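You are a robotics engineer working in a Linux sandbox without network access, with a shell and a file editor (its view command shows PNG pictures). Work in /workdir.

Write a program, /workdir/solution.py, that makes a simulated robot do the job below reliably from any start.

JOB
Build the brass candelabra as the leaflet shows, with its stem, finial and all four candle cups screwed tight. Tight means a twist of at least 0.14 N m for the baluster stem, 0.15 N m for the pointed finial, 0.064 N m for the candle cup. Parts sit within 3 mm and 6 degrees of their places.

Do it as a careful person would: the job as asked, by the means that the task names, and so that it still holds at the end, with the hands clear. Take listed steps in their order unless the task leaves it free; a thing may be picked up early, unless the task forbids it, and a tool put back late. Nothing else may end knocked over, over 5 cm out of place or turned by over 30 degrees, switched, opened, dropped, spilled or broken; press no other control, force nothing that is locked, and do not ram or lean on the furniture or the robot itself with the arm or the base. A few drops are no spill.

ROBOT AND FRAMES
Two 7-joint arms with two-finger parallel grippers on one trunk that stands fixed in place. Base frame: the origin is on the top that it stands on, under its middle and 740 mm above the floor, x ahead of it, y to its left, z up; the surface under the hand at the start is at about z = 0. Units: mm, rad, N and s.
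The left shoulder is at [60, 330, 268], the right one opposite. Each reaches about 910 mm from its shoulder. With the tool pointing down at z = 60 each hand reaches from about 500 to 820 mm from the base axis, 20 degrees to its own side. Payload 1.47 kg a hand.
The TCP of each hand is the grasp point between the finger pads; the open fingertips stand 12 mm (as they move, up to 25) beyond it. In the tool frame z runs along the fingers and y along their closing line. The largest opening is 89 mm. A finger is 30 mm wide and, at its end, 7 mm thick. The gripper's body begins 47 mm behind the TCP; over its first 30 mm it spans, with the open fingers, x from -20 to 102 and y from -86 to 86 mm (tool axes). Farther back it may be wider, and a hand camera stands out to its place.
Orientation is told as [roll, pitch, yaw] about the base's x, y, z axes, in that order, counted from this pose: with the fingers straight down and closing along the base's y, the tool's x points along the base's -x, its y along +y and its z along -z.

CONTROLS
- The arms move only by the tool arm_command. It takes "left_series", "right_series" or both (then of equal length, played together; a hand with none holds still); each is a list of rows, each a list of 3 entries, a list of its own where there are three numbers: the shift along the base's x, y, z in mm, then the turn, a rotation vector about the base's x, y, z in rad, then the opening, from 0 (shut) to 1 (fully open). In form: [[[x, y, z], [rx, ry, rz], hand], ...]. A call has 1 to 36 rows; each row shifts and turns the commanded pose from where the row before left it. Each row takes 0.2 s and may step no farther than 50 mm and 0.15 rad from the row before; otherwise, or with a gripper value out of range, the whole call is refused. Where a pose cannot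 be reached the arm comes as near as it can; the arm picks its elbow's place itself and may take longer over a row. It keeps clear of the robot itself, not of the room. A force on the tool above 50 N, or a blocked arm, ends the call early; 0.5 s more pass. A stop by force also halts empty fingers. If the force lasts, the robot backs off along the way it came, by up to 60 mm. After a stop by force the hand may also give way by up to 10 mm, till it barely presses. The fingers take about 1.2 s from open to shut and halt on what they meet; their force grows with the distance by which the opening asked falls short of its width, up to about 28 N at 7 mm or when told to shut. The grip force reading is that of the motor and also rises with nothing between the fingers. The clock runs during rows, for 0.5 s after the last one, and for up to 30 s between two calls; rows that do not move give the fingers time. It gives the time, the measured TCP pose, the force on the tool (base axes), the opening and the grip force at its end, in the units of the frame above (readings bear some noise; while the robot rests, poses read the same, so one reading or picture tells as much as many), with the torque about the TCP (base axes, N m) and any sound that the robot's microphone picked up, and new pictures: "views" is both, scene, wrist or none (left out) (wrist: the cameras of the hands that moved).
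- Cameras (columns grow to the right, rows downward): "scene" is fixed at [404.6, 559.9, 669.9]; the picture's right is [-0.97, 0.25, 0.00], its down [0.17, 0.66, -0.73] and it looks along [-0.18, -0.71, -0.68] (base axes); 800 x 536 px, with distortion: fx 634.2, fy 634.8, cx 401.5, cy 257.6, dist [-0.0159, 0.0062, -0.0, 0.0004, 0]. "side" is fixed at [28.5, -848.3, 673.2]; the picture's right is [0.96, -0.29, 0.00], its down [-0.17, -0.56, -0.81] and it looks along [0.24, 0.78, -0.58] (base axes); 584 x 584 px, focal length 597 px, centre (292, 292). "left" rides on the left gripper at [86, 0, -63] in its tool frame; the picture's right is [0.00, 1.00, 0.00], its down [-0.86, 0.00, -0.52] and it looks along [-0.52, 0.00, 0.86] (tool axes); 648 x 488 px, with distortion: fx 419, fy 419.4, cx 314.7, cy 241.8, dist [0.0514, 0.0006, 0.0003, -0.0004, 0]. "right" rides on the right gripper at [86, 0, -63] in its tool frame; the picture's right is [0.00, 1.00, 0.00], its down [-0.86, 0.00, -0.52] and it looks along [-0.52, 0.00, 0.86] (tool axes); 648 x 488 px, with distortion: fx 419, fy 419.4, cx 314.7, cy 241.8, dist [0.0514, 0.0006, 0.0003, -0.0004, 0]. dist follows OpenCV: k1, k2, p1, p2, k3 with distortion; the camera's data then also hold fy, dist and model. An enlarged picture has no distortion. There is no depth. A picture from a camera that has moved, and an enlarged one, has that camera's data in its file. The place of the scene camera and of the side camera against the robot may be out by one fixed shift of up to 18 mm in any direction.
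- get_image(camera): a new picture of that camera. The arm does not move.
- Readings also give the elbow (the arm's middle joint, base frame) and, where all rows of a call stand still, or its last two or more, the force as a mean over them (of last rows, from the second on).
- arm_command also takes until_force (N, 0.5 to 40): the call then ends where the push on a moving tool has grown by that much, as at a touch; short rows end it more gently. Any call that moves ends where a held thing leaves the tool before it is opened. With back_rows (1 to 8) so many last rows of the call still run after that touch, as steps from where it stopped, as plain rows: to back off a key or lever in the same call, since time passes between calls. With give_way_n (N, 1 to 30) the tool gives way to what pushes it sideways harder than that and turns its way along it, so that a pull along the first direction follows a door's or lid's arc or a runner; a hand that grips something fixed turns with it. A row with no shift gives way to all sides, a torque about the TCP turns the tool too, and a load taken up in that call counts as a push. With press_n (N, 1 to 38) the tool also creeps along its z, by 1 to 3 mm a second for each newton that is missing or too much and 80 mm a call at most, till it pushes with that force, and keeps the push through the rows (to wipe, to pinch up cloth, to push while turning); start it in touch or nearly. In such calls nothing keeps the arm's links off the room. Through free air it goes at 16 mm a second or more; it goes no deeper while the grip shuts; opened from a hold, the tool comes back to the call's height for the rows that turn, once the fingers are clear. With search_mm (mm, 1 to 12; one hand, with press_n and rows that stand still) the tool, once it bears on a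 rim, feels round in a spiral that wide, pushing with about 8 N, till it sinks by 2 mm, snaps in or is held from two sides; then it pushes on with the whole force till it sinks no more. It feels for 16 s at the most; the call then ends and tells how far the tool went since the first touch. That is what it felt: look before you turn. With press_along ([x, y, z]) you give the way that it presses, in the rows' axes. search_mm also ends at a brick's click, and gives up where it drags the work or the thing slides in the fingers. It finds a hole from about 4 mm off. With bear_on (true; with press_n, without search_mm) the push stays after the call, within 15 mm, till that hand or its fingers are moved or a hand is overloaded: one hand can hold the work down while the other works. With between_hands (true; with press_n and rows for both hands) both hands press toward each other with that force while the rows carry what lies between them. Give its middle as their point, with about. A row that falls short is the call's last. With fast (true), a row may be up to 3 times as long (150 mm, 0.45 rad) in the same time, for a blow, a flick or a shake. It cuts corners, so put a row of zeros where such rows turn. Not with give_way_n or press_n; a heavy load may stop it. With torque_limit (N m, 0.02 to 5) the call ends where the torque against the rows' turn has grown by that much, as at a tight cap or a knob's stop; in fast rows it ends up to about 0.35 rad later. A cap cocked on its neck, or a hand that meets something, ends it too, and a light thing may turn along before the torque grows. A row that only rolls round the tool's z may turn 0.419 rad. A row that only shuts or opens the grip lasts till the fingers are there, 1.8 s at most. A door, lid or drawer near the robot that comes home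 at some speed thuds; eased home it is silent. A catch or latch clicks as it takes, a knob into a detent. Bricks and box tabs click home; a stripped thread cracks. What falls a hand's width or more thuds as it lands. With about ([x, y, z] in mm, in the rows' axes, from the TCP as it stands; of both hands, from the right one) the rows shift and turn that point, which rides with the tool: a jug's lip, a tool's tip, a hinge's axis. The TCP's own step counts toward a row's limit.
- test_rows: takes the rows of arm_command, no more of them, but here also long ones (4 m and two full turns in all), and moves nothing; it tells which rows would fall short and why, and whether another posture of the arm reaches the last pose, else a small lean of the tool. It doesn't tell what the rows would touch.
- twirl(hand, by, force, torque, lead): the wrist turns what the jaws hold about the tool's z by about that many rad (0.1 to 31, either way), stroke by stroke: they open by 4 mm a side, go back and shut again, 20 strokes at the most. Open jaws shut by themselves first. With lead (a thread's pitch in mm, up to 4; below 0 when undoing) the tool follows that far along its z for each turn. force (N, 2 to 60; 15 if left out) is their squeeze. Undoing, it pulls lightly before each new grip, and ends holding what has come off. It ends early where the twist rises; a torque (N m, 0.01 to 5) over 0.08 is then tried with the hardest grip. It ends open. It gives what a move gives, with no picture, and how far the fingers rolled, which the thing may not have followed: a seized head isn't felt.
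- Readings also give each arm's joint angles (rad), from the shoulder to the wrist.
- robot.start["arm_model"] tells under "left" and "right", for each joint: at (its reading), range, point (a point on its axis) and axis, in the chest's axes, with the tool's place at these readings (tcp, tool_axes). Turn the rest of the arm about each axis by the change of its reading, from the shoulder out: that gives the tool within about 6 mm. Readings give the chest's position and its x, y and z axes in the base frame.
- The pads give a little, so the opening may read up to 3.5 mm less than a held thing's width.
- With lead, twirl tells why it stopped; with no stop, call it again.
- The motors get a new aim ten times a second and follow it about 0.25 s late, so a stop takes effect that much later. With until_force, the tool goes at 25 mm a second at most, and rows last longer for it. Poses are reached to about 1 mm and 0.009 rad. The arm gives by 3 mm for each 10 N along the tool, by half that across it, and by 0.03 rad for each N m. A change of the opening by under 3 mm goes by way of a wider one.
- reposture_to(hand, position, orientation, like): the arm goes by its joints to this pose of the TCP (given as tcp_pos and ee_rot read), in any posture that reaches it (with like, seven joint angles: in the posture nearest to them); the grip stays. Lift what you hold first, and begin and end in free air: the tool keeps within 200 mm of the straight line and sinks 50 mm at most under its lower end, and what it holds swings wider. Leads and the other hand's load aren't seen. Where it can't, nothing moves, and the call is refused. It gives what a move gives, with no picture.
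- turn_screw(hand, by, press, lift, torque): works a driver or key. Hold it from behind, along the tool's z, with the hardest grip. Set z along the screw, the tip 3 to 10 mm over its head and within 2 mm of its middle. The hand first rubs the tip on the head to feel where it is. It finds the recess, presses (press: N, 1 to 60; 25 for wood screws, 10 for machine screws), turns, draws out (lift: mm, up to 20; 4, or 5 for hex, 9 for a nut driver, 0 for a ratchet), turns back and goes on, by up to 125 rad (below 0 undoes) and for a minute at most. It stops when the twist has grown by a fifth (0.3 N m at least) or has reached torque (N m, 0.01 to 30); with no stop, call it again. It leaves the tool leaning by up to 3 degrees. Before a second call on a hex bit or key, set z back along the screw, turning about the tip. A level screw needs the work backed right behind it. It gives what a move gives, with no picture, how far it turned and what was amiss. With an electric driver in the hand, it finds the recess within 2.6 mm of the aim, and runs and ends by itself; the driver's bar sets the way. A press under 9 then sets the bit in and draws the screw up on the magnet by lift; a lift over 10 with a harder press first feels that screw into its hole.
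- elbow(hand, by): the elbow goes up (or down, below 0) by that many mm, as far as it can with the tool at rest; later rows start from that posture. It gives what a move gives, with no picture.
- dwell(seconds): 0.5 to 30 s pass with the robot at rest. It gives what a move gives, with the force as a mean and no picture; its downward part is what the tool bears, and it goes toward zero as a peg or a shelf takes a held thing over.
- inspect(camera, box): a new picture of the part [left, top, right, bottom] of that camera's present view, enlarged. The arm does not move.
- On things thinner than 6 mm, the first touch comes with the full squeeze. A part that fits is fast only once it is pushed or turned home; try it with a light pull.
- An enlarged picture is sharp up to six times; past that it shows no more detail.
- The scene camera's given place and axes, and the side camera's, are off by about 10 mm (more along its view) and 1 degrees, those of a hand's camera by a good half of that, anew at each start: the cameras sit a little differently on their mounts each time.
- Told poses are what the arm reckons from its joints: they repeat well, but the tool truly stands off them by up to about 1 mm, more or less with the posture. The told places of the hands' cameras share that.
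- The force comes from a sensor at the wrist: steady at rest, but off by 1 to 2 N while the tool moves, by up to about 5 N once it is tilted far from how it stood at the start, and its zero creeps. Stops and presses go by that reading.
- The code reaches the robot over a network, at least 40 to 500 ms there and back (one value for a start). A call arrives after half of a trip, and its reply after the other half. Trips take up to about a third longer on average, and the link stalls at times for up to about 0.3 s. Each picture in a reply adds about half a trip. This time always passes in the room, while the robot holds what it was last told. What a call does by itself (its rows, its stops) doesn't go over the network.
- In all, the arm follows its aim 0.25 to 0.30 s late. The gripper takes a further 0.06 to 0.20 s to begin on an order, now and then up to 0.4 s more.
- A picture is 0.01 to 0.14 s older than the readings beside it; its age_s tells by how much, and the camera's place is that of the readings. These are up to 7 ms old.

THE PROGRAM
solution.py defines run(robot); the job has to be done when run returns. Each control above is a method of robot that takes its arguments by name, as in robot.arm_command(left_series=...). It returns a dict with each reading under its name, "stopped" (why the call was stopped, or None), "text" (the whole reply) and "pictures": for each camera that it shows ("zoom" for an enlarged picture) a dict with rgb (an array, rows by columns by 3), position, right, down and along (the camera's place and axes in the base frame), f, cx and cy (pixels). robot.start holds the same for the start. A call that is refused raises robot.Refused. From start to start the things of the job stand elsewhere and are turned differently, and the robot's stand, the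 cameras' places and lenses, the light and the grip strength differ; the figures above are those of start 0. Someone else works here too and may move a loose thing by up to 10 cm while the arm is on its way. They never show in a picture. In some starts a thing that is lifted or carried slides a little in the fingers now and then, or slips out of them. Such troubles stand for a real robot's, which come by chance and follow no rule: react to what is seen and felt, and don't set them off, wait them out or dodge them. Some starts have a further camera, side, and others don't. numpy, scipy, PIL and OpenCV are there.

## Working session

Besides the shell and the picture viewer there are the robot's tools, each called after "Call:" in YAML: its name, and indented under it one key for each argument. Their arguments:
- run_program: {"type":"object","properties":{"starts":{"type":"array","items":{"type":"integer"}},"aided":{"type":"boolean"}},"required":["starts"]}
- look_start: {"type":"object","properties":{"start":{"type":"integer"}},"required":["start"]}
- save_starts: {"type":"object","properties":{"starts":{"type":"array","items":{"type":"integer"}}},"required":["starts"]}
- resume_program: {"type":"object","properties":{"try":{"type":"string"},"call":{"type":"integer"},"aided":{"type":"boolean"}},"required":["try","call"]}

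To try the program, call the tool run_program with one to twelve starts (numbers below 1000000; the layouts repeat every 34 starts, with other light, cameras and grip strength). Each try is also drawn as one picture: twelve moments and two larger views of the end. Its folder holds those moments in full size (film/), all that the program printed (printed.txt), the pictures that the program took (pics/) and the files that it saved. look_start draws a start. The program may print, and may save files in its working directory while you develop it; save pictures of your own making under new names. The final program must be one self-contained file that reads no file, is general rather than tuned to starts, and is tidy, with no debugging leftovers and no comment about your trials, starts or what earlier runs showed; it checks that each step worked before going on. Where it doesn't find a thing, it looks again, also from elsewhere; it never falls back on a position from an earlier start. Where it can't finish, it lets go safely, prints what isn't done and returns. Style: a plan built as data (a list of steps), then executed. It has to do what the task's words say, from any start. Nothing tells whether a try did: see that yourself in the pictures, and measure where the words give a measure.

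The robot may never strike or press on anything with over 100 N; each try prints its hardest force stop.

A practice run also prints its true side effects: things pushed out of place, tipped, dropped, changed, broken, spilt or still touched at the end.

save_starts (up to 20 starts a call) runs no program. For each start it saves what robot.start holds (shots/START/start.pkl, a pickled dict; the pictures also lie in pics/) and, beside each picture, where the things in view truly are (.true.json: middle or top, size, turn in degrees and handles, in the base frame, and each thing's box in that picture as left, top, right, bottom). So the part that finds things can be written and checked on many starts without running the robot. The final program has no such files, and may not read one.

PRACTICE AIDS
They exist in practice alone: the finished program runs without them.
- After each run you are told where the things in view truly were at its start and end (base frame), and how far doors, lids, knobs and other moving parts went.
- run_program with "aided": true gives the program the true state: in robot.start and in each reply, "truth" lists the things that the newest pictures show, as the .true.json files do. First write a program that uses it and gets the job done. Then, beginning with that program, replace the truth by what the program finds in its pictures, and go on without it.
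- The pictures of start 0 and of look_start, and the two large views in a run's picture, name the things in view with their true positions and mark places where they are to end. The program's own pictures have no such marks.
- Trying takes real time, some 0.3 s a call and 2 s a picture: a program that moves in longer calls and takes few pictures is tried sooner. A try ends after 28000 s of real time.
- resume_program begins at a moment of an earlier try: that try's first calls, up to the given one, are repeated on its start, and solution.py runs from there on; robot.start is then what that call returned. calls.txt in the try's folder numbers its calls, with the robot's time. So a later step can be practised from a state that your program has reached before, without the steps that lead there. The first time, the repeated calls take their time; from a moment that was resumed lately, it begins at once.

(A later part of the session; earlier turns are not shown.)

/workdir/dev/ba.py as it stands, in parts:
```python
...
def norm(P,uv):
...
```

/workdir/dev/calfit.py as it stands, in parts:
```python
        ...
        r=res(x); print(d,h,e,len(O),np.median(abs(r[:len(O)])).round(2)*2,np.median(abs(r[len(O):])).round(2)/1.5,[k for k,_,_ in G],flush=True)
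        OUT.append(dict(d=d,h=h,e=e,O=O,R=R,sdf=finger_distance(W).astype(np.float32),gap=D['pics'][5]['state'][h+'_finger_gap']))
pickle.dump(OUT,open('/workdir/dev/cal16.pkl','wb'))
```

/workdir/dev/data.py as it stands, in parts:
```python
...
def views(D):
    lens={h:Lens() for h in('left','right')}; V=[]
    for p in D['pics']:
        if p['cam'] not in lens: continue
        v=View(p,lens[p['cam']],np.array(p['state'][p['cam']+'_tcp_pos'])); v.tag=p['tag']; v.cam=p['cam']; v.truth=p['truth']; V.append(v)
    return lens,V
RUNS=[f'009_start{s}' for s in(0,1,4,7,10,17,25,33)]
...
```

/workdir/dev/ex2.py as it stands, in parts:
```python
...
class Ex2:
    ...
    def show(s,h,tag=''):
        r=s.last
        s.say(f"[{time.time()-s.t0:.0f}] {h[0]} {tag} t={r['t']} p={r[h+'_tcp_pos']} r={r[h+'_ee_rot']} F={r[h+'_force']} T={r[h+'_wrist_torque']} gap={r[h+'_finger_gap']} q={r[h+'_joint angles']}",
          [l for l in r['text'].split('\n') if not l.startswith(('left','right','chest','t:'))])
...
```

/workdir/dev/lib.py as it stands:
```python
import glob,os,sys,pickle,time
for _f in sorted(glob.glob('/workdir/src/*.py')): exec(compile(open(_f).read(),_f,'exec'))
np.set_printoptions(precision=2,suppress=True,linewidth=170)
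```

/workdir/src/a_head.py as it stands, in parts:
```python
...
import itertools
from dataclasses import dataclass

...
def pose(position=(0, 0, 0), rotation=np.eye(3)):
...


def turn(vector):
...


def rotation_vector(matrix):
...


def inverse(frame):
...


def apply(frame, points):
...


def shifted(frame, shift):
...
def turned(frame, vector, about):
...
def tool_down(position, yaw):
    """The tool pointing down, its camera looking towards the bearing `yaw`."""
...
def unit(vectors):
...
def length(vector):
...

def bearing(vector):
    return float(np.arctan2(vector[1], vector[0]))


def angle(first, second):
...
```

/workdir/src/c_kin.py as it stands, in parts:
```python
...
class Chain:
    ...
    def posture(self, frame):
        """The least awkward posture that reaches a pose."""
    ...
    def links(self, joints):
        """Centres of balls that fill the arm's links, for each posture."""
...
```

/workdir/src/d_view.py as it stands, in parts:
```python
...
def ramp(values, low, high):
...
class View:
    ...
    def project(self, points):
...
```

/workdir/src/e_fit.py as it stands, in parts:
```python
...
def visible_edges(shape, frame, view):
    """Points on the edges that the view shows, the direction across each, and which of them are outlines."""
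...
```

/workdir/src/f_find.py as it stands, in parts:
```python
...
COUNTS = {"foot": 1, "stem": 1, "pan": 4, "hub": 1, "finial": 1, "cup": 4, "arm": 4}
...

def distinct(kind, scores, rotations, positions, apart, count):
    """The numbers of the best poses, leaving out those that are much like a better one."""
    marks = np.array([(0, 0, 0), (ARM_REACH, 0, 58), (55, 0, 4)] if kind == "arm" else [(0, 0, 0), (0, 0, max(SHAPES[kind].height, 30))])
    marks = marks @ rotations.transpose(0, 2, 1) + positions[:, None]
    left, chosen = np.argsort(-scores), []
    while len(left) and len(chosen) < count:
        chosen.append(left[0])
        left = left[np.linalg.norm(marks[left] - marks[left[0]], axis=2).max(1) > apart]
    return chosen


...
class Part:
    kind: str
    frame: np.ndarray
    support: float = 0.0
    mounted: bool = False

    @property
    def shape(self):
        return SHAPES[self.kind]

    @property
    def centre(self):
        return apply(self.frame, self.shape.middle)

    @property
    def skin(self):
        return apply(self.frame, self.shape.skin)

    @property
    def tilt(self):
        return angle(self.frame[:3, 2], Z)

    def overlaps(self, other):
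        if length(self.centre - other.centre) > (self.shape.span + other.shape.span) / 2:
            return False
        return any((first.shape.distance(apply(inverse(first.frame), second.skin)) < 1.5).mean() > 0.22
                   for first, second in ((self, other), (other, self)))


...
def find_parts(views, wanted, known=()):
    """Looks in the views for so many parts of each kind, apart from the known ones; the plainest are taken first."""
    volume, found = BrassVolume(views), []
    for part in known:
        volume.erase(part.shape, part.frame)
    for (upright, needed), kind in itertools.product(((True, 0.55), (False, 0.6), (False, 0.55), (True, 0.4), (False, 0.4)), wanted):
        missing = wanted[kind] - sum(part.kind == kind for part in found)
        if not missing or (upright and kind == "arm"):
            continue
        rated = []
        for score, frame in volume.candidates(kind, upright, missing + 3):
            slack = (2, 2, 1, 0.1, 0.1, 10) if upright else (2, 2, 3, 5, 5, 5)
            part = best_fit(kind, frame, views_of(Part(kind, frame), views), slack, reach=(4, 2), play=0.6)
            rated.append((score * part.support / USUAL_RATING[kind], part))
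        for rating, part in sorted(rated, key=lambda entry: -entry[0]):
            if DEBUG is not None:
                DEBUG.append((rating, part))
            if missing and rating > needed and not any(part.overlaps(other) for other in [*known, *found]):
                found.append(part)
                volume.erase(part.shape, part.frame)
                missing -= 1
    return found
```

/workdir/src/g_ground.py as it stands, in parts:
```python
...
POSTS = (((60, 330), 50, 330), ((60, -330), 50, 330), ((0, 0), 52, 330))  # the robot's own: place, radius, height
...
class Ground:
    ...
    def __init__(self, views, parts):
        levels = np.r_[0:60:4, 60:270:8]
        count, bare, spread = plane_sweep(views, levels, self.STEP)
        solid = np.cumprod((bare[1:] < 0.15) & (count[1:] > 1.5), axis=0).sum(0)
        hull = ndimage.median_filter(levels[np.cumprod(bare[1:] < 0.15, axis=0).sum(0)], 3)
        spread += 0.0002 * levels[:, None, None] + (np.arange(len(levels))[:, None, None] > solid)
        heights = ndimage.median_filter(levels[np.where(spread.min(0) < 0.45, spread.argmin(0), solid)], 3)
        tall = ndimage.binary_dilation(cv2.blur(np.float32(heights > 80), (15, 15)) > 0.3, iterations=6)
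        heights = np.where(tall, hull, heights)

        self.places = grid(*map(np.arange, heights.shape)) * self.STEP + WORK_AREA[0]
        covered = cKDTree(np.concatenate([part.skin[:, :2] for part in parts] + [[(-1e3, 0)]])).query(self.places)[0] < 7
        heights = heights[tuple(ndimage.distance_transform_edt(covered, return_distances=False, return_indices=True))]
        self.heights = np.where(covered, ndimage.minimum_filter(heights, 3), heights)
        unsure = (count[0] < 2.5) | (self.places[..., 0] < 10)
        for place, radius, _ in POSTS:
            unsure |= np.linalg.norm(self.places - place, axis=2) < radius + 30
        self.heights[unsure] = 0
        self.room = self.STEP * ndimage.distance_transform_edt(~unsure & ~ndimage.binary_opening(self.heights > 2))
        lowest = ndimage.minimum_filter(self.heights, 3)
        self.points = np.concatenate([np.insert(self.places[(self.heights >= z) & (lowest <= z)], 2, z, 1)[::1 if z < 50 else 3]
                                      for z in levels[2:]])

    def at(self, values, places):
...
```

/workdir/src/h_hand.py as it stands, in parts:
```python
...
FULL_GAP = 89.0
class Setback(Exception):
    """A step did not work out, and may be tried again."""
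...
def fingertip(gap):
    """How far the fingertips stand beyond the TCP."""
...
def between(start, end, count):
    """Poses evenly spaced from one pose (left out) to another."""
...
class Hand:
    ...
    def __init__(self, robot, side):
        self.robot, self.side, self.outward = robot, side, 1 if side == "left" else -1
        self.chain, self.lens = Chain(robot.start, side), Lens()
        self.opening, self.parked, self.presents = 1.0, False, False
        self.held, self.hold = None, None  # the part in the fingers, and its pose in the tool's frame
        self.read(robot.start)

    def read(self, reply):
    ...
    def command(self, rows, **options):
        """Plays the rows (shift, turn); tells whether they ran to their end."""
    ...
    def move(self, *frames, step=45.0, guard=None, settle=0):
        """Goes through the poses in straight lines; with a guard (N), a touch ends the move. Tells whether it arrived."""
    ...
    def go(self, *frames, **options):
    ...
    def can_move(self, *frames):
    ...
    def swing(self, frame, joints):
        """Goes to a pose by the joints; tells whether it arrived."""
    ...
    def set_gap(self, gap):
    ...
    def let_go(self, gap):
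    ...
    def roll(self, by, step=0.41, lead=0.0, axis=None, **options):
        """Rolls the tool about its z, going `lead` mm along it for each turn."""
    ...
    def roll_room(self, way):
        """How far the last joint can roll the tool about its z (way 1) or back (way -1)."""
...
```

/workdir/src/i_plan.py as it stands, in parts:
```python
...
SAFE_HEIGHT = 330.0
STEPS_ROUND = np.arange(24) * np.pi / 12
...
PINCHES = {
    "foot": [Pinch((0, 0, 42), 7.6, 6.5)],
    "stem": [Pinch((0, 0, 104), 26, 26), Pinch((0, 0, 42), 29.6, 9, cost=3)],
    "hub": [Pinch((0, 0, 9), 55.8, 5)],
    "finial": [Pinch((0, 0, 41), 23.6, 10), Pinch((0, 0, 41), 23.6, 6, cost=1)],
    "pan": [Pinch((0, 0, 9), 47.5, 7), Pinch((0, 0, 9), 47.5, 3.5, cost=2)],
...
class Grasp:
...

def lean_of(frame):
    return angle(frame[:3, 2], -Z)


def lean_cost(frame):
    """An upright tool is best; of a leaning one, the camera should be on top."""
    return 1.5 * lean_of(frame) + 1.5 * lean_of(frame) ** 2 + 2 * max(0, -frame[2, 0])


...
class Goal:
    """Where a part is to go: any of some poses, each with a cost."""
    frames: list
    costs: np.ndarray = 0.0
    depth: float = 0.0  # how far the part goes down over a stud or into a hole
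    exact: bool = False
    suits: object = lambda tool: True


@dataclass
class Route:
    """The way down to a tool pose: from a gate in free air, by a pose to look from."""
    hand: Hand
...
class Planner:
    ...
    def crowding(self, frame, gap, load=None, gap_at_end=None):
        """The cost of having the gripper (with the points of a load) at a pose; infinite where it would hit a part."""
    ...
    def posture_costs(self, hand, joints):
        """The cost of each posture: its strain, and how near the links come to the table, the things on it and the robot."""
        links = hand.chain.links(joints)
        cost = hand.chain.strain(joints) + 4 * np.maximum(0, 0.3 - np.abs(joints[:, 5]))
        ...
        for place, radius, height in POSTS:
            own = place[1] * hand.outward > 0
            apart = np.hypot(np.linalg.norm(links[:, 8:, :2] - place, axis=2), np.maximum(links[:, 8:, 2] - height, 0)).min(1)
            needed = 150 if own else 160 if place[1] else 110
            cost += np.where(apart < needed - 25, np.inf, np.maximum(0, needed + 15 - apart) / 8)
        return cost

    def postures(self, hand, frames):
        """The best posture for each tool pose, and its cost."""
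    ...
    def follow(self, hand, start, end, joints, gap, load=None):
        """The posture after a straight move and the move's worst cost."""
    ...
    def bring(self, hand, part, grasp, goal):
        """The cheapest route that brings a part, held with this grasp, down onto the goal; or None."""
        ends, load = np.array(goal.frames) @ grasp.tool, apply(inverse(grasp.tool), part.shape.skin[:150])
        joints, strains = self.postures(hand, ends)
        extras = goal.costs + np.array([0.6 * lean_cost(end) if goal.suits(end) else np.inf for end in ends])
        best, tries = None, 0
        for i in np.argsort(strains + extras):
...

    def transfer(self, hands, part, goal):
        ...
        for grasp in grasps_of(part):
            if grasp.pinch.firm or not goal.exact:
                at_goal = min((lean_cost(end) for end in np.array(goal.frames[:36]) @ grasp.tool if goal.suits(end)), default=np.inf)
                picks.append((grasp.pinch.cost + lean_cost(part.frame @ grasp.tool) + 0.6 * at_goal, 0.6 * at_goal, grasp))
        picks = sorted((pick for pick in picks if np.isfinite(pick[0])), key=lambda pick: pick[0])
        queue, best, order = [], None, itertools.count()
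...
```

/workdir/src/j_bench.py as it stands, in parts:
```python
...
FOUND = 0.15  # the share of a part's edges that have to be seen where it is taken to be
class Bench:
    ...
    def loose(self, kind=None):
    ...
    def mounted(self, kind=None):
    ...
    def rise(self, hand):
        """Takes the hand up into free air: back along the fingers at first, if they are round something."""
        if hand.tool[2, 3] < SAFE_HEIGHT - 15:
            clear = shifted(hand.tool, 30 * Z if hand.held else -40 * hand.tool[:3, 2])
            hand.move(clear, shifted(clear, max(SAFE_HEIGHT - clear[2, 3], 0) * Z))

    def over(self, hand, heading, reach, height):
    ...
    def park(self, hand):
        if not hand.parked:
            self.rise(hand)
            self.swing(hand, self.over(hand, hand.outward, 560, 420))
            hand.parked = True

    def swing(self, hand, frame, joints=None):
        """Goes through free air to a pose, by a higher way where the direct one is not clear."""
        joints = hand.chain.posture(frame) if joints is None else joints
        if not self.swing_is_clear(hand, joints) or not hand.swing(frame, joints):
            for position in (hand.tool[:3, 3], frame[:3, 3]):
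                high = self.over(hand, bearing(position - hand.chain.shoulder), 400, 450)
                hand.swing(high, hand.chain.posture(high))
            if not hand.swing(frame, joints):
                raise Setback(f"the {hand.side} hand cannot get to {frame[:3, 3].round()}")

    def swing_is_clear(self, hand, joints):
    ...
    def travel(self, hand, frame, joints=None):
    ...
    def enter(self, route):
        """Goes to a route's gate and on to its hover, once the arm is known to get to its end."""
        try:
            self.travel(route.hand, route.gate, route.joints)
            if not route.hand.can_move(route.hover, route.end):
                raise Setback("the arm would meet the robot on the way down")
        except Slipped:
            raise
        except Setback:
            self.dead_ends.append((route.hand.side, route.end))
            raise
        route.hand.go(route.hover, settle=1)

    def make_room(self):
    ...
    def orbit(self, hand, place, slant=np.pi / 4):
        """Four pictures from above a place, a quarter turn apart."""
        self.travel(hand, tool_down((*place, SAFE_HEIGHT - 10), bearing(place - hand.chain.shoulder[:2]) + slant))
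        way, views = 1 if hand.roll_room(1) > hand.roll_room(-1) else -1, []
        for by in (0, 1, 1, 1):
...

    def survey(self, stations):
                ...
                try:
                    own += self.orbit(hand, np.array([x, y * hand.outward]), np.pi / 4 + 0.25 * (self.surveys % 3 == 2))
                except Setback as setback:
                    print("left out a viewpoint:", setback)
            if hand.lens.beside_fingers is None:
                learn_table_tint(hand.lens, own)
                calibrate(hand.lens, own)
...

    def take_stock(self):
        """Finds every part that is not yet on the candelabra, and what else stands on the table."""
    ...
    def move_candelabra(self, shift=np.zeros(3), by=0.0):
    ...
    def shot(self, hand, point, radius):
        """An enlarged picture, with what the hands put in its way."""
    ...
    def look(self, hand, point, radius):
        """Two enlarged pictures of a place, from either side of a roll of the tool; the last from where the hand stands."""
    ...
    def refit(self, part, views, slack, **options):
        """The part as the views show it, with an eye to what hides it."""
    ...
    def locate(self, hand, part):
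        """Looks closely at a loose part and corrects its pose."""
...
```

```bash
cd /workdir && python3 - <<'EOF'
import re
def sub(f,a,b,n=1):
    s=open(f).read(); assert s.count(a)>=1,(f,a); open(f,'w').write(s.replace(a,b) if n==0 else s.replace(a,b,n))
f='src/i_plan.py'
sub(f,'''    frames: list
    costs: np.ndarray = 0.0
    depth: float = 0.0  # how far the part goes down over a stud or into a hole
    exact: bool = False
    suits: object = lambda tool: True
''','''    frames: list
    suits: Callable  # tells whether a pinch and a pose of the tool will do there
    costs: np.ndarray = 0.0
    depth: float = 0.0  # how far the part goes down over a stud or into a hole
    lean_weight: float = 0.6

    def tool_costs(self, grasp):
        ends = np.array(self.frames) @ grasp.tool
        return np.where(self.suits(grasp.pinch, ends), self.costs + self.lean_weight * lean_cost(ends), np.inf)
''')
sub(f,'''def lean_of(frame):
    return angle(frame[:3, 2], -Z)


def lean_cost(frame):
    """An upright tool is best; of a leaning one, the camera should be on top."""
    return 1.5 * lean_of(frame) + 1.5 * lean_of(frame) ** 2 + 2 * max(0, -frame[2, 0])
''','''def lean_of(tools):
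    return np.arccos(np.clip(-tools[..., 2, 2], -1, 1))


def lean_cost(tools):
    """An upright tool is best; of a leaning one, the camera should be on top."""
    return 1.5 * lean_of(tools) + 1.5 * lean_of(tools) ** 2 + 2 * np.maximum(0, -tools[..., 2, 0])
''')
sub(f,'''        joints, strains = self.postures(hand, ends)
        extras = goal.costs + np.array([0.6 * lean_cost(end) if goal.suits(end) else np.inf for end in ends])
''','''        (joints, strains), extras = self.postures(hand, ends), goal.tool_costs(grasp)
''')
sub(f,'''            if grasp.pinch.firm or not goal.exact:
                at_goal = min((lean_cost(end) for end in np.array(goal.frames[:36]) @ grasp.tool if goal.suits(end)), default=np.inf)
                picks.append((grasp.pinch.cost + lean_cost(part.frame @ grasp.tool) + 0.6 * at_goal, 0.6 * at_goal, grasp))
''','''            at_goal = goal.tool_costs(grasp).min()
            picks.append((grasp.pinch.cost + lean_cost(part.frame @ grasp.tool) + at_goal, at_goal, grasp))
''')
sub('src/a_head.py','from dataclasses import dataclass','from collections.abc import Callable\nfrom dataclasses import dataclass')
sub('src/a_head.py','''def bearing(vector):''','''def apart(places, place):
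    """Distances on the table, heights left aside."""
    return np.linalg.norm(np.asarray(places)[..., :2] - np.asarray(place)[..., :2], axis=-1)


def bearing(vector):''')
sub('src/f_find.py','def distinct(kind, scores, rotations, positions, apart, count):','def distinct(kind, scores, rotations, positions, spacing, count):')
sub('src/f_find.py','.max(1) > apart]','.max(1) > spacing]')
sub(f,'''            apart = np.hypot(np.linalg.norm(links[:, 8:, :2] - place, axis=2), np.maximum(links[:, 8:, 2] - height, 0)).min(1)
            needed = 150 if own else 160 if place[1] else 110
            cost += np.where(apart < needed - 25, np.inf, np.maximum(0, needed + 15 - apart) / 8)''','''            nearest = np.hypot(apart(links[:, 8:], place), np.maximum(links[:, 8:, 2] - height, 0)).min(1)
            needed = 150 if own else 160 if place[1] else 110
            cost += np.where(nearest < needed - 25, np.inf, np.maximum(0, needed + 15 - nearest) / 8)''')
sub('src/g_ground.py','''            unsure |= np.linalg.norm(self.places - place, axis=2) < radius + 30''','''            unsure |= apart(self.places, place) < radius + 30''')
sub('src/g_ground.py','''        lowest = ndimage''','''        self.elbow_room = self.STEP * ndimage.distance_transform_edt(~ndimage.binary_opening(self.heights > 130, iterations=2))
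        lowest = ndimage''')
sub('src/f_find.py','''    mounted: bool = False
''','''    mounted: bool = False
    tight: bool = False
''')
f='src/h_hand.py'
sub(f,'''        self.held, self.hold = None, None  # the part in the fingers, and its pose in the tool's frame
''','''        self.held, self.hold, self.pinch = None, None, None  # the part in the fingers, its pose in the tool's frame, and where it is held
        self.way_out = []  # the places by which the hand came down
''')
f='src/j_bench.py'
sub(f,'''        """Takes the hand up into free air: back along the fingers at first, if they are round something."""
        if hand.tool[2, 3] < SAFE_HEIGHT - 15:
            clear = shifted(hand.tool, 30 * Z if hand.held else -40 * hand.tool[:3, 2])
            hand.move(clear, shifted(clear, max(SAFE_HEIGHT - clear[2, 3], 0) * Z))
''','''        """Takes the hand up into free air, the way it came."""
        places = hand.way_out or [np.r_[hand.tool[:2, 3], SAFE_HEIGHT - 15]]
        frames, hand.way_out = [pose(place, hand.tool[:3, :3]) for place in places if place[2] > hand.tool[2, 3] + 3], []
        if frames:
            hand.move(*frames)
''')
sub(f,'''        """Goes to a route's gate and on to its hover, once the arm is known to get to its end."""
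        try:
            self.travel(route.hand, route.gate, route.joints)
            if not route.hand.can_move(route.hover, route.end):
                raise Setback("the arm would meet the robot on the way down")
        except Slipped:
            raise
        except Setback:
            self.dead_ends.append((route.hand.side, route.end))
            raise
        route.hand.go(route.hover, settle=1)
''','''        """Goes to a route's gate and on to its hover; tells whether the arm can get to its end."""
        hand = route.hand
        if not self.travel(hand, route.gate, route.joints) or not hand.can_move(route.hover, route.end):
            self.dead_ends.append((hand.side, route.end))
            return False
        hand.way_out = [route.hover[:3, 3], route.gate[:3, 3]]
        hand.go(route.hover, settle=1)
        return True
''')
sub(f,'''        """Goes through free air to a pose, by a higher way where the direct one is not clear."""
        joints = hand.chain.posture(frame) if joints is None else joints
        if not self.swing_is_clear(hand, joints) or not hand.swing(frame, joints):
            for position in (hand.tool[:3, 3], frame[:3, 3]):
                high = self.over(hand, bearing(position - hand.chain.shoulder), 400, 450)
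                hand.swing(high, hand.chain.posture(high))
            if not hand.swing(frame, joints):
                raise Setback(f"the {hand.side} hand cannot get to {frame[:3, 3].round()}")
''','''        """Goes through free air to a pose, by a higher way where the direct one is not clear; tells whether it arrived."""
        joints = hand.chain.posture(frame) if joints is None else joints
        if self.swing_is_clear(hand, joints) and hand.swing(frame, joints):
            return True
        for position in (hand.tool[:3, 3], frame[:3, 3]):
            high = self.over(hand, bearing(position - hand.chain.shoulder), 400, 450)
            hand.swing(high, hand.chain.posture(high))
        return hand.swing(frame, joints)
''')
sub(f,'''            self.swing(hand, self.over(hand, hand.outward, 560, 420))
            hand.parked = True
''','''            hand.parked = self.swing(hand, self.over(hand, hand.outward, 560, 420))
''')
sub(f,'''        self.rise(hand)
        self.swing(hand, frame, joints)
''','''        self.rise(hand)
        return self.swing(hand, frame, joints)
''')
sub(f,'''        self.travel(hand, tool_down((*place, SAFE_HEIGHT - 10), bearing(place - hand.chain.shoulder[:2]) + slant))
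''','''        if not self.travel(hand, tool_down((*place, SAFE_HEIGHT - 10), bearing(place - hand.chain.shoulder[:2]) + slant)):
            return []
''')
sub(f,'''                try:
                    own += self.orbit(hand, np.array([x, y * hand.outward]), np.pi / 4 + 0.25 * (self.surveys % 3 == 2))
                except Setback as setback:
                    print("left out a viewpoint:", setback)
''','''                own += self.orbit(hand, np.array([x, y * hand.outward]), np.pi / 4 + 0.25 * (self.surveys % 3 == 2))
''')
EOF
cat > src/k_handle.py <<'EOF'


# ---------------------------------------------------------------- picking up, carrying and setting down

MEETING_POINT = np.array([370.0, 0.0, 335.0])
CLEAR_OF_SITE = 190.0


def spun(frame):
    """A pose in every turn about its own z."""
    return [frame @ pose(rotation=turn(Z * by)) for by in STEPS_ROUND]


def upended(frame, axis):
    """The rotation of a pose, tipped the shortest way till its z lies along the axis."""
    return turn(unit(np.cross(frame[:3, 2], axis)) * angle(frame[:3, 2], axis)) @ frame[:3, :3]


def cramped(places):
    """The cost of working over places, for their nearness to the robot."""
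    return sum(5 * ramp((220 if post[1] else 205) - apart(places, post), 0, 50) for post, _, _ in POSTS)


class Handler(Bench):
    """Moves loose parts about."""

    def __init__(self, robot):
        super().__init__(robot)
        self.site = None

    def pick(self, transfer):
        """Takes a part up; tells whether the arm could get to it."""
        part, grasp, hand = transfer.part, transfer.grasp, transfer.fetch.hand
        note("PICK", describe(transfer))  # DEV
        hand.opening = grasp.gap / FULL_GAP
        if not self.enter(transfer.fetch):
            return False
        planned = part.frame
        self.locate(hand, part)
        end = (part.frame if part.kind == "arm" else pose(part.frame[:3, 3], upended(planned, part.frame[:3, 2]))) @ grasp.tool
        if np.isinf(self.planner(part).crowding(end, grasp.gap - 2, gap_at_end=grasp.pinch.width + 3)):
            raise Setback(f"the {part.kind} lies too near to something for that grasp")
        hand.go(shifted(end, -35 * end[:3, 2]), settle=1)
        self.grip(hand, part, end, grasp.pinch)
        giver = self.other(hand)
        if giver.presents:
            giver.let_go(giver.pinch.width + 14)
            giver.go(shifted(giver.tool, -80 * giver.tool[:3, 2]), step=20)
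            giver.way_out = []
        hand.go(shifted(hand.tool, 20 * Z), step=5)
        return True

    def grip(self, hand, part, end, pinch):
        """Goes the last of the way to a grasp and shuts the fingers on the part."""
        arrived = hand.move(end, step=6, guard=7) or hand.move(end, step=2, guard=7)
        if arrived:
            hand.move(end, settle=1)
            hand.set_gap(0)
        if not arrived or not -4.5 < hand.gap - pinch.width < 3:
            self.stale = True
            hand.set_gap(pinch.width + 14)
            raise Setback(f"the fingers did not shut on the {part.kind}")
        off = apply(inverse(end), hand.tool[:3, 3]) * [1, 0, 1]
        hand.held, hand.hold, hand.pinch = part, shifted(inverse(end) @ part.frame, -off), pinch

    def check_grasp(self, hand):
        """Looks how the part sits in the fingers; tells whether it has slid or turned there."""
        part, axes = hand.held, hand.tool[:3, :3]
        view = self.shot(hand, part.centre - 8 * Z, 0.5 * part.shape.span + 22)
        down, pivot = unit(-Z + axes[2, 1] * axes[:, 1]), apply(part.frame, np.array(hand.pinch.point, float))

        def seen_from(slide, by):
            guess = shifted(turned(part.frame, by * axes[:, 1], pivot), slide * down)
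            return Part(part.kind, *fit(part.shape, guess, [view], (2, 0.3, 3, 0.7, 3, 1), axes, reach=(4, 2, 1), play=0.2))

        def moved(seen):
            return np.linalg.norm(apply(seen.frame, part.shape.skin) - part.skin, axis=1).max()

        fits = [seen_from(slide, 0) for slide in (0, 5, 10, 16, 22, 28)]
        if max(seen.support for seen in fits) < 1.5 * FOUND:
            fits += [seen_from(slide, by) for slide in (0, 6, 12) for by in (-0.4, -0.25, -0.12, 0.12, 0.25, 0.4)]
        seen = max(fits, key=lambda seen: seen.support - 0.02 * min(moved(seen), 3))
        record(part, seen, [view], "hold", axes)  # DEV
        if seen.support < FOUND or moved(seen) < 2:
            return False
        hand.hold, part.frame = inverse(hand.tool) @ seen.frame, seen.frame
        return True

    def carry(self, hand, goal):
        """Brings the part in the hand to the hover over the goal; gives the route."""
        for _ in range(5):
            route = self.planner(hand.held).bring(hand, hand.held, Grasp(inverse(hand.hold), hand.pinch), goal)
            if not route:
                break
            note("BRING", describe(route))  # DEV
            if self.enter(route):
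                self.check_grasp(hand)
                return route
        raise Setback(f"there is no way to bring the {hand.held.kind} there")

    def free_spots(self, part):
        """Flat, open places away from the site, for a part to stand on or, less gladly, to lie as it does."""
        places, radius = self.ground.places[::5, ::5].reshape(-1, 2), part.shape.skin[:, :2].std(0).max() * 1.7
        others = [other.skin[:, :2] for other in self.parts if other is not part]
        space = cKDTree(np.concatenate(others + [[(-1e3, 0)]])).query(places)[0] - radius
        room = self.ground.at(self.ground.room, places) - radius
        costs = (cramped(places) + cramped(places - [30, 0]) + 2 * ramp(60 - space, 0, 45) + ramp(35 - room, 0, 25)
                 + 3 * ramp(170 - self.ground.at(self.ground.elbow_room, places), 0, 80) + apart(places, part.centre) / 1000
                 + 2 * ramp(CLEAR_OF_SITE + radius + 15 - apart(places, self.site), 0, 40)
                 + sum(0.8 * ramp(apart(places, hand.chain.shoulder), 580, 680) for hand in self.hands))
        costs[(space < 15) | (room < 8) | (apart(places, self.site) < CLEAR_OF_SITE - 25 + radius)] = 100
        frames, frame_costs = [], []
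        for _ in range(4):
            best = costs.argmin()
            for rotation, extra in [(np.eye(3), 0)] + [(part.frame[:3, :3], 4)] * (part.tilt > 0.3):
                points = part.shape.points @ rotation.T
                lying = pose(-np.r_[(rotation @ part.shape.middle)[:2], points[:, 2].min()], rotation)
                frames += [frame @ lying for frame in spun(pose((*places[best], 0)))[::2]]
                frame_costs += [costs[best] + extra] * 12
            costs[apart(places, places[best]) < 120] = 100
        return Goal(frames, lambda pinch, tools: lean_of(tools) < 1.1, np.array(frame_costs))

    def lower_and_release(self, hand, frame):
        """Sets the part in the hand down on the table, in this pose."""
        part = hand.held
        end = frame @ inverse(hand.hold)
        hand.go(shifted(end, 25 * Z), settle=1)
        hand.move(shifted(end, 5 * Z), step=4, guard=6)
        for _ in range(3):
            hand.move(shifted(end, -4 * Z), step=1.5, guard=4)
            if hand.tool[2, 3] < end[2, 3] + 2.5:
                break
        hand.let_go(hand.pinch.width + 12)
        part.frame = shifted(part.frame, (frame - part.frame)[2, 3] * Z)
        self.stale |= abs(hand.tool[2, 3] - end[2, 3]) > 3
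        self.rise(hand)

    def set_down(self, hand):
        self.lower_and_release(hand, self.carry(hand, self.free_spots(hand.held)).goal)

    def plan_and_pick(self, part, goal, hands=None, limit=np.inf):
        """Picks a part up so that it can be brought to the goal at a cost within the limit; gives the hand, or None."""
        for _ in range(5):
            transfer = self.planner(part).transfer(hands or self.hands, part, goal)
            if not transfer or transfer.bring.cost > limit:
                break
            if self.pick(transfer):
                return transfer.fetch.hand
        return None

    def set_aside(self, part):
        """Moves a part to a free spot; tells whether that was possible."""
        hand = self.plan_and_pick(part, self.free_spots(part))
        if hand:
            self.set_down(hand)
        return hand is not None

    def hand_over(self, part, goal):
        """Takes an arm that lies by its collar and holds it upright for the other hand; gives that hand, or None."""
        frames = [frame @ pose(-part.shape.middle) for frame in spun(pose(MEETING_POINT))]
        for giver in sorted(self.hands, key=lambda hand: abs(apart(part.centre, hand.chain.shoulder) - 450)):
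            def suits(pinch, tools, outward=giver.outward):
                return (not pinch.firm) & (tools[:, 1, 2] * outward < -0.55) & (np.abs(lean_of(tools) - 1.3) < 0.45)

            meeting = Goal(frames, suits, depth=-30, lean_weight=0.1)
            if self.plan_and_pick(part, meeting, [giver]):
                giver.go(self.carry(giver, meeting).goal @ inverse(giver.hold), settle=1)
                giver.presents = True
                if not self.plan_and_pick(part, goal, [self.other(giver)]):
                    raise Setback("the other hand cannot take the arm over")
                return self.other(giver)
        return None

    def neighbours(self, part, within):
        """The loose parts within a distance of this one, the nearest first."""
        tree = cKDTree(part.skin)
        gaps = [(tree.query(other.skin)[0].min(), other) for other in self.loose() if other is not part and other.kind != "foot"]
        return [other for gap, other in sorted(gaps, key=lambda entry: entry[0]) if gap < within]

    def uncover(self, part):
        """Sets aside what leans on a part."""
        for other in self.neighbours(part, 5):
            if other.tilt > max(part.tilt, 0.1) or other.skin[:, 2].min() > part.skin[:, 2].min() + 4:
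                self.set_aside(other)

    def take(self, part, goal):
        """Gets a part into a hand, by a grasp that suits the goal; gives the hand."""
        self.uncover(part)
        for limit in (6, 9, np.inf):
            hand = self.plan_and_pick(part, goal, limit=limit)
            if not hand and part.kind == "arm" and part.tilt > 0.6:
                hand = self.hand_over(part, goal)
            if hand:
                return hand
            if limit < np.inf and not self.set_aside(part):
                any(self.set_aside(other) for other in self.neighbours(part, 50))
        raise Setback(f"there is no way to take the {part.kind} there")
EOF
cat > src/l_build.py <<'EOF'


# ---------------------------------------------------------------- building

@dataclass(frozen=True)
class Joint:
    """How a part joins its host."""
    host: str
    seats: list  # the part's poses in the host's frame
    depth: float  # how far it goes down over the stud or into the hole
    pitch: float = 0.0
    turns: float = 0.0
    twist: float = 0.0  # N m that count as tight
    press: float = 0.0  # N with which the candelabra is held down meanwhile


JOINTS = {
    "stem": Joint("foot", [pose(33.7 * Z)], 14.3, pitch=1.25, turns=4.6, twist=0.14, press=14),
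    "hub": Joint("stem", [pose(105.2 * Z)], 29.8),
    "finial": Joint("hub", [pose(18 * Z)], 11.8, pitch=1.0, turns=5.8, twist=0.15, press=14),
    "arm": Joint("hub", [pose(HOLE_CIRCLE * quarter @ X + Z, quarter) for quarter in QUARTERS], 17.0),
    "pan": Joint("arm", [pose((ARM_REACH, 0, 46))], 12.0),
    "cup": Joint("arm", [pose((ARM_REACH, 0, 48.3))], 9.7, pitch=1.0, turns=3.0, twist=0.064, press=3),
}
TIPS = (HOLE_CIRCLE + ARM_REACH) * np.array([quarter @ X for quarter in QUARTERS])
IN_THE_WAY = {"stem": 0, "hub": 90, "finial": 90, "arm": 135, "pan": 160, "cup": 160}  # nearer to the site, a part would be shut in
PROBES = [np.zeros(3)] + [radius * turn(Z * (k + 0.3) * 2 * np.pi / count) @ X for radius, count in ((1.2, 5), (2.4, 9)) for k in range(count)]
GIVE = np.array([0.15, 0.15, 0.3])  # mm for each N


class Builder(Handler):
    """The steps of the plan."""

    def site_costs(self, places):
        """How much trouble it would be to build at each place."""
        tips = places[:, None, None] + np.array([TIPS @ turn(Z * by).T for by in STEPS_ROUND[:6]])[..., :2]
        costs = cramped(tips).sum(2).min(1) + 8 * ramp(150 - self.ground.at(self.ground.elbow_room, places), 0, 40)
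        for part in self.loose():
            if part.kind != "foot":
                beyond = {"pan": 90, "cup": 90, "arm": 45}.get(part.kind, 0)
                costs += np.min([ramp(apart(places, hand.chain.shoulder) + beyond, 610, 660)
                                 + (not 200 < apart(part.centre, hand.chain.shoulder) < 700) for hand in self.hands], 0)
                costs += (1.5 if part.kind == "arm" else 1) * (apart(places, part.centre) < IN_THE_WAY[part.kind])
        return costs

    def choose_site(self):
        """Takes the foot's own place for the site, unless another one is clearly better."""
        foot, places = self.the("foot"), self.ground.places[::3, ::3].reshape(-1, 2)
        places = places[(self.ground.at(self.ground.room, places) > 66) & (apart(places, foot.centre) < 400)]
        places = np.r_[[foot.centre[:2]], places]
        crowd = sum(cKDTree(part.skin[:, :2]).query(places)[0] < 68 for part in self.loose() if part is not foot)
        costs = self.site_costs(places)
        costs[1:] += 1.5 + apart(places[1:], foot.centre) / 200 + crowd[1:] + 5 * (foot.tilt > 0.1)
        costs[0] += 100 * (foot.tilt > 0.1)
        self.site = places[costs.argmin()]
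        note("SITE", foot.centre, costs[0], self.site, costs.min())  # DEV

    def clear_site(self):
        """Sets aside the parts that the candelabra would shut in."""
        moves = apart(self.the("foot").centre, self.site) > 5
        for part in sorted(self.loose(), key=lambda part: -part.centre[2]):
            if part.kind != "foot" and (apart(part.centre, self.site) < IN_THE_WAY[part.kind]
                                        or moves and apart(part.skin, self.site).min() < 68):
                self.uncover(part)
                self.set_aside(part)

    def stand_foot(self):
        """Brings the foot to the site, carrying it just over what lies between."""
        foot = self.the("foot")
        if apart(foot.centre, self.site) > 5 and not foot.mounted:
            self.uncover(foot)
            goal = Goal(spun(pose((*self.site, 0))), lambda pinch, tools: lean_of(tools) < 1.1)
            hand = self.plan_and_pick(foot, goal)
            if hand:
                planner, load = self.planner(foot), apply(hand.hold, foot.shape.skin)
                target = pose((*self.site, 0), upended(foot.frame, Z))
                for height in (20, 40, 65, 95):
                    way = [shifted(frame, (height - frame[2, 3]) * Z) @ inverse(hand.hold) for frame in (foot.frame, target)]
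                    if planner.follow(hand, *way, hand.joints, float(hand.gap), load)[1] < 9 and hand.can_move(*way):
                        hand.way_out = []
                        hand.go(*way, step=15)
                        self.check_grasp(hand)
                        break
                else:
                    target = self.carry(hand, goal).goal
                self.lower_and_release(hand, target)
        foot.mounted, self.site = True, foot.centre[:2]

    def the(self, kind):
        """The part of a kind that is to be dealt with next."""
        parts = self.loose(kind) or self.mounted(kind)[:COUNTS[kind] == 1]
        if not parts:
            self.stale = True
            raise Setback(f"no {kind} is to be seen")
        return min(parts, key=lambda part: 0 if self.site is None else apart(part.centre, self.site))

    def free_seats(self, kind):
        """The hosts that lack a part of this kind, each with the pose that the part is to have."""
        seats = [(host, host.frame @ seat) for host in self.mounted(JOINTS[kind].host) for seat in JOINTS[kind].seats]
        return [(host, seat) for host, seat in seats if all(apart(part.frame[:3, 3], seat[:3, 3]) > 12 for part in self.mounted(kind))]

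    def seat_goal(self, kind):
        joint, frames = JOINTS[kind], [pose(seat[:3, 3], upended(seat, Z)) for _, seat in self.free_seats(kind)]
        frames = frames if kind == "arm" else [frame for seat in frames for frame in spun(seat)]
        costs = np.array([cramped(apply(frame, TIPS)).sum() if kind == "hub" else 0 for frame in frames])
        lean = 0.12 if joint.pitch else 0.9
        return Goal(frames, lambda pinch, tools: pinch.firm & (lean_of(tools) < lean), costs - costs.min(), joint.depth)

    def locate_host(self, hand, host, point):
        """Looks closely at a part of the candelabra, and lets the others follow what is seen."""
        views = self.look(hand, (point + host.centre) / 2, 0.55 * host.shape.span + 14)
        slack = (4, 4, 2, 1.5, 1.5, 4) if host.kind == "arm" else (4, 4, 1.5, 0.1, 0.1, 10)
        seen = self.refit(host, views, slack, reach=(8, 4, 2, 1))
        if seen.support < FOUND:
            self.stale = True
            raise Setback(f"the {host.kind} is not where it was")
        if host.kind == "arm":
            axis = self.mounted("hub")[0].centre
            self.move_candelabra(by=bearing(turn(-Z * bearing(point - axis)) @ (apply(seen.frame, ARM_REACH * X + 46 * Z) - axis)))
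            self.move_candelabra((seen.frame - host.frame)[:3, 3] * [1, 1, 0])
        else:
            self.move_candelabra((seen.frame - host.frame)[:3, 3] * [1, 1, 0])
            if host.kind == "hub":
                by = bearing(host.frame[:3, :3].T @ seen.frame[:3, 0])
                self.move_candelabra(by=(by + np.pi / 4) % (np.pi / 2) - np.pi / 4)
                seen.frame[:3, :3] = host.frame[:3, :3]
        host.frame = seen.frame

    def insert(self, hand, goal):
        """Brings the part in the hand over its stud or into its hole, as far as it goes without turning."""
        part, joint = hand.held, JOINTS[hand.held.kind]
        aim = self.carry(hand, goal).goal[:3, 3]

        def nearest_seat():
            return min(self.free_seats(part.kind), key=lambda entry: apart(entry[1][:3, 3], aim))

        for probes in (PROBES[:6], PROBES):
            self.locate_host(hand, nearest_seat()[0], aim)
            seat = nearest_seat()[1]
            seat = pose(seat[:3, 3], upended(seat if part.kind == "arm" else part.frame, Z))
            end = seat @ inverse(hand.hold)
            if np.isinf(self.planner(part).crowding(end, float(hand.gap))):
                raise Setback(f"the hand has no room at the seat of the {part.kind}")
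            hand.go(shifted(end, (joint.depth + 15) * Z), step=20)
            for probe in probes:
                if self.sink(hand, shifted(end, probe), joint):
                    part.mounted = True
                    return seat
            hand.go(shifted(end, (joint.depth + 55) * Z), step=15, settle=1)
            self.check_grasp(hand)
        raise Setback(f"the {part.kind} does not go on")

    def sink(self, hand, end, joint):
        """Lowers the part towards its seat, giving way where it rubs; tells whether it got there."""
        start = shifted(end, (joint.depth + 2.5) * Z)
        hand.go(shifted(hand.tool, max(0, (start - hand.tool)[2, 3]) * Z), start, step=5, settle=1)
        hand.go(start, settle=2)
        rest, stop = hand.force, joint.pitch * joint.turns
        for guard in (4, 5, 7, 9):
            aside = GIVE * (hand.force - rest) * [1, 1, 0]
            hand.command([(aside, np.zeros(3))] + [(-1.5 * Z, np.zeros(3))] * int((hand.tool - end)[2, 3] / 1.5 + 3), until_force=guard)
            left = (hand.tool - end)[2, 3]
            note("SINK", left.round(1), hand.force - rest, (hand.tool - end)[:2, 3])  # DEV
            if left < stop + 1.5 or (left > joint.depth - 2 and guard > 4):
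                break
        return left < stop + 2

    def screw(self, hand, part, turns):
        """Turns the part in the hand by about so many turns and on till it is tight, then lets go."""
        joint, turned_by = JOINTS[part.kind], 0.0
        aim, gap = 2 * joint.twist - 0.02, hand.pinch.width + 10
        hand.held = None
        while turned_by < (joint.turns + 2.5) * 2 * np.pi:
            if hand.roll_room(1) < 1.2:
                self.regrip(hand, gap, hand.roll_room(-1) - 0.35)
            free_run = (turns - 0.35) * 2 * np.pi - turned_by
            by, before = min(hand.roll_room(1) - 0.35, free_run if free_run > 0.4 else 3), hand.joints[6]
            ran = hand.roll(by, step=0.41 if free_run > 0.4 else 0.1, axis=-Z, press_n=4, torque_limit=aim * 0.7)
            turned_by += by
            note("STROKE", round(turned_by / 2 / np.pi, 2), hand.tool[:3, 3], hand.force, hand.torque)  # DEV
            if not ran and self.tighten(hand, joint, aim, gap):
                part.tight = True
                break
        hand.set_gap(gap + 4)
        if not part.tight:
            raise Setback(f"the {part.kind} does not get tight")

    def regrip(self, hand, gap, back):
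        """Opens the fingers, rolls back and shuts them again."""
        width = float(hand.gap)
        hand.set_gap(gap)
        hand.roll(-back, axis=-Z)
        rest = hand.force
        hand.set_gap(0)
        if abs(hand.gap - width) > 3:
            raise Setback("the part is no longer between the fingers")
        hand.command([(GIVE * (hand.force - rest) * [1, 1, 0], np.zeros(3))])

    def tighten(self, hand, joint, aim, gap):
        """Turns on in small steps till the twist holds at the aim; tells whether it did."""
        self.regrip(hand, gap, max(0.2, 2 - hand.roll_room(1)))
        rest, twist = hand.torque[2], 0.0
        hand.command([Hand.STILL] * 4, press_n=joint.press)
        for _ in range(20):
            hand.command([(np.zeros(3), -Z * np.clip((aim + 0.03 - twist) / 3, 0.025, 0.07)), Hand.STILL, Hand.STILL])
            twist = hand.torque[2] - rest
            note("TWIST", round(twist, 2), hand.force)  # DEV
            if twist >= aim:
                return True
        return twist > 1.3 * joint.twist

    def check_seat(self, hand, part, seat):
        """Looks whether a part that has been let go sits as it should; if not, it counts as loose again."""
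        joint = JOINTS[part.kind]
        hand.go(shifted(hand.tool, (joint.depth + 55) * Z), step=15, settle=1)
        part.frame = seat
        views = self.look(hand, part.centre, 0.55 * part.shape.span + 18)
        slack = (4, 4, 3, 2, 2, 4) if part.kind == "arm" else (4, 4, 3, 2, 2, 10)
        fits = []
        for share in (0, 0.5, 1):
            part.frame = shifted(seat, share * joint.depth * Z)
            fits.append(self.refit(part, views, slack, reach=(6, 3, 1.5, 1)))
        seen = max(fits, key=lambda seen: seen.support)
        part.frame, off = seen.frame, (seen.frame - seat)[:3, 3]
        note("SEAT", part.kind, off, round(np.degrees(seen.tilt), 1), round(seen.support, 2))  # DEV
        if seen.support < FOUND or abs(off[2]) > 2.2 or seen.tilt > 0.09 or length(off) > 8:
            part.mounted = part.tight = False
            self.stale |= seen.support < FOUND
            raise Setback(f"the {part.kind} does not sit in its place")
        if part.kind in ("stem", "hub", "finial"):
            part.frame = pose(seat[:3, 3], upended(seen.frame, Z))
            self.move_candelabra(off * [1, 1, 0])

    def mount(self, kind, count):
        """Puts a part on the candelabra, so that it has so many of that kind, and screws it tight if it has a thread."""
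        joint = JOINTS[kind]
        if len(self.mounted(kind)) < count:
            part, goal = self.the(kind), self.seat_goal(kind)
            hand = self.take(part, goal)
            seat = self.insert(hand, goal)
            if joint.pitch:
                self.screw(hand, part, joint.turns)
            else:
                hand.let_go(Grasp(None, hand.pinch).gap)
            self.check_seat(hand, part, seat)
        for part in self.mounted(kind):
            if joint.pitch and not part.tight:
                self.screw_again(part)

    def screw_again(self, part):
        """Takes hold of a part that is on its thread, and turns it till it is tight."""
        pinch = PINCHES[part.kind][0]
        grasp = Grasp(tool_down(pinch.point + (fingertip(pinch.width) - pinch.depth) * Z, 0), pinch)
        goal = Goal(spun(pose(part.frame[:3, 3])), lambda pinch, tools: True, depth=JOINTS[part.kind].depth)
        routes = [self.planner(part).bring(hand, part, grasp, goal) for hand in self.hands]
        for route in sorted(filter(None, routes), key=lambda route: route.cost):
            hand = route.hand
            hand.opening = grasp.gap / FULL_GAP
            if self.enter(route):
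                self.locate(hand, part)
                self.grip(hand, part, pose(part.frame[:3, 3], route.goal[:3, :3]) @ grasp.tool, pinch)
                part.tight = False
                self.screw(hand, part, 0)
                return
        raise Setback(f"there is no way to the {part.kind}")

    def retighten(self, kind):
        """Tightens a part once more, and with it the threads below it."""
        self.screw_again(self.the(kind))

    def free_hands(self):
        """Sets down what the hands hold and takes them up."""
        for hand in sorted(self.hands, key=lambda hand: hand.presents):
            if hand.held:
                hand.presents = False
                self.set_down(hand)
            elif hand.opening == 0:
                hand.set_gap(hand.gap + 14)
            self.rise(hand)

    def withdraw(self):
        for hand in self.hands:
            self.park(hand)

    def perform(self, action, *arguments):
        """Does one step of the plan, starting it anew after a setback; tells whether it is done."""
        for _ in range(TRIES):
            try:
                self.free_hands()
                if self.stale and action != "make_room":
                    self.take_stock()
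                getattr(self, action)(*arguments)
                return True
            except Setback as setback:
                print(f"{action}{arguments}: {setback}")
                note("SETBACK", action, arguments, setback)  # DEV
                self.stale |= isinstance(setback, Slipped)
        return False


TRIES = 6
PLAN = [
    ("make_room",),
    ("choose_site",),
    ("clear_site",),
    ("stand_foot",),
    ("mount", "stem", 1),
    ("mount", "hub", 1),
    ("mount", "finial", 1),
    *[("mount", kind, count) for kind in ("arm", "pan", "cup") for count in (1, 2, 3, 4)],
    ("retighten", "finial"),
    ("withdraw",),
]


def run(robot):
    builder = Builder(robot)
    for number, step in enumerate(PLAN):
        note("STEP", step)  # DEV
        if not builder.perform(*step):
            builder.perform("withdraw")
            print("Not done:", *PLAN[number:-1])
            return
    print("The candelabra is built.")
EOF
cat > dev/hooks.py <<'EOF'

# ---- dev hooks
import os, pickle, time, traceback
np.set_printoptions(precision=2,suppress=True,linewidth=200)
DEBUG=None
class _D: log=None; t=0; calls=0; t0=time.time(); n=0; surveys=0
def note(*a):
    if _D.log is None: _D.log=open('log.txt','w')
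    print(f"[{_D.t:.0f}s c{_D.calls} r{time.time()-_D.t0:.0f}]",*a,file=_D.log,flush=True)
def trace(hand,r):
    _D.t=r['t']; extra=[l[:150] for l in r['text'].split('\n') if not l.startswith(('left_','right_','chest','t:'))] if _D.calls else []
    note('  .',hand.side[0],r[hand.side+'_tcp_pos'],np.array(r[hand.side+'_ee_rot']),'F',r[hand.side+'_force'],'T',r[hand.side+'_wrist_torque'],'g',r[hand.side+'_finger_gap'],'q',hand.joints,*extra)
def describe(x):
    if isinstance(x,Transfer): return f"{x.part.kind} {x.part.centre.round()} tilt {np.degrees(x.part.tilt):.0f} pinch {PINCHES[x.part.kind].index(x.grasp.pinch)} cost {x.cost:.1f} fetch {describe(x.fetch)} bring {describe(x.bring)}"
    return f"{x.hand.side[0]}{x.end[:3,3].round()} lean {np.degrees(lean_of(x.end)):.0f} c{x.cost:.1f}"
def keep(bench,views):
    note('STOCK',len(bench.parts),[(p.kind,p.centre.round().astype(int).tolist(),int(np.degrees(p.tilt)),round(p.support,2)) for p in bench.loose()])
    pickle.dump(dict(parts=[(p.kind,p.frame,p.support,p.mounted) for p in bench.parts],ground=bench.ground.__dict__,
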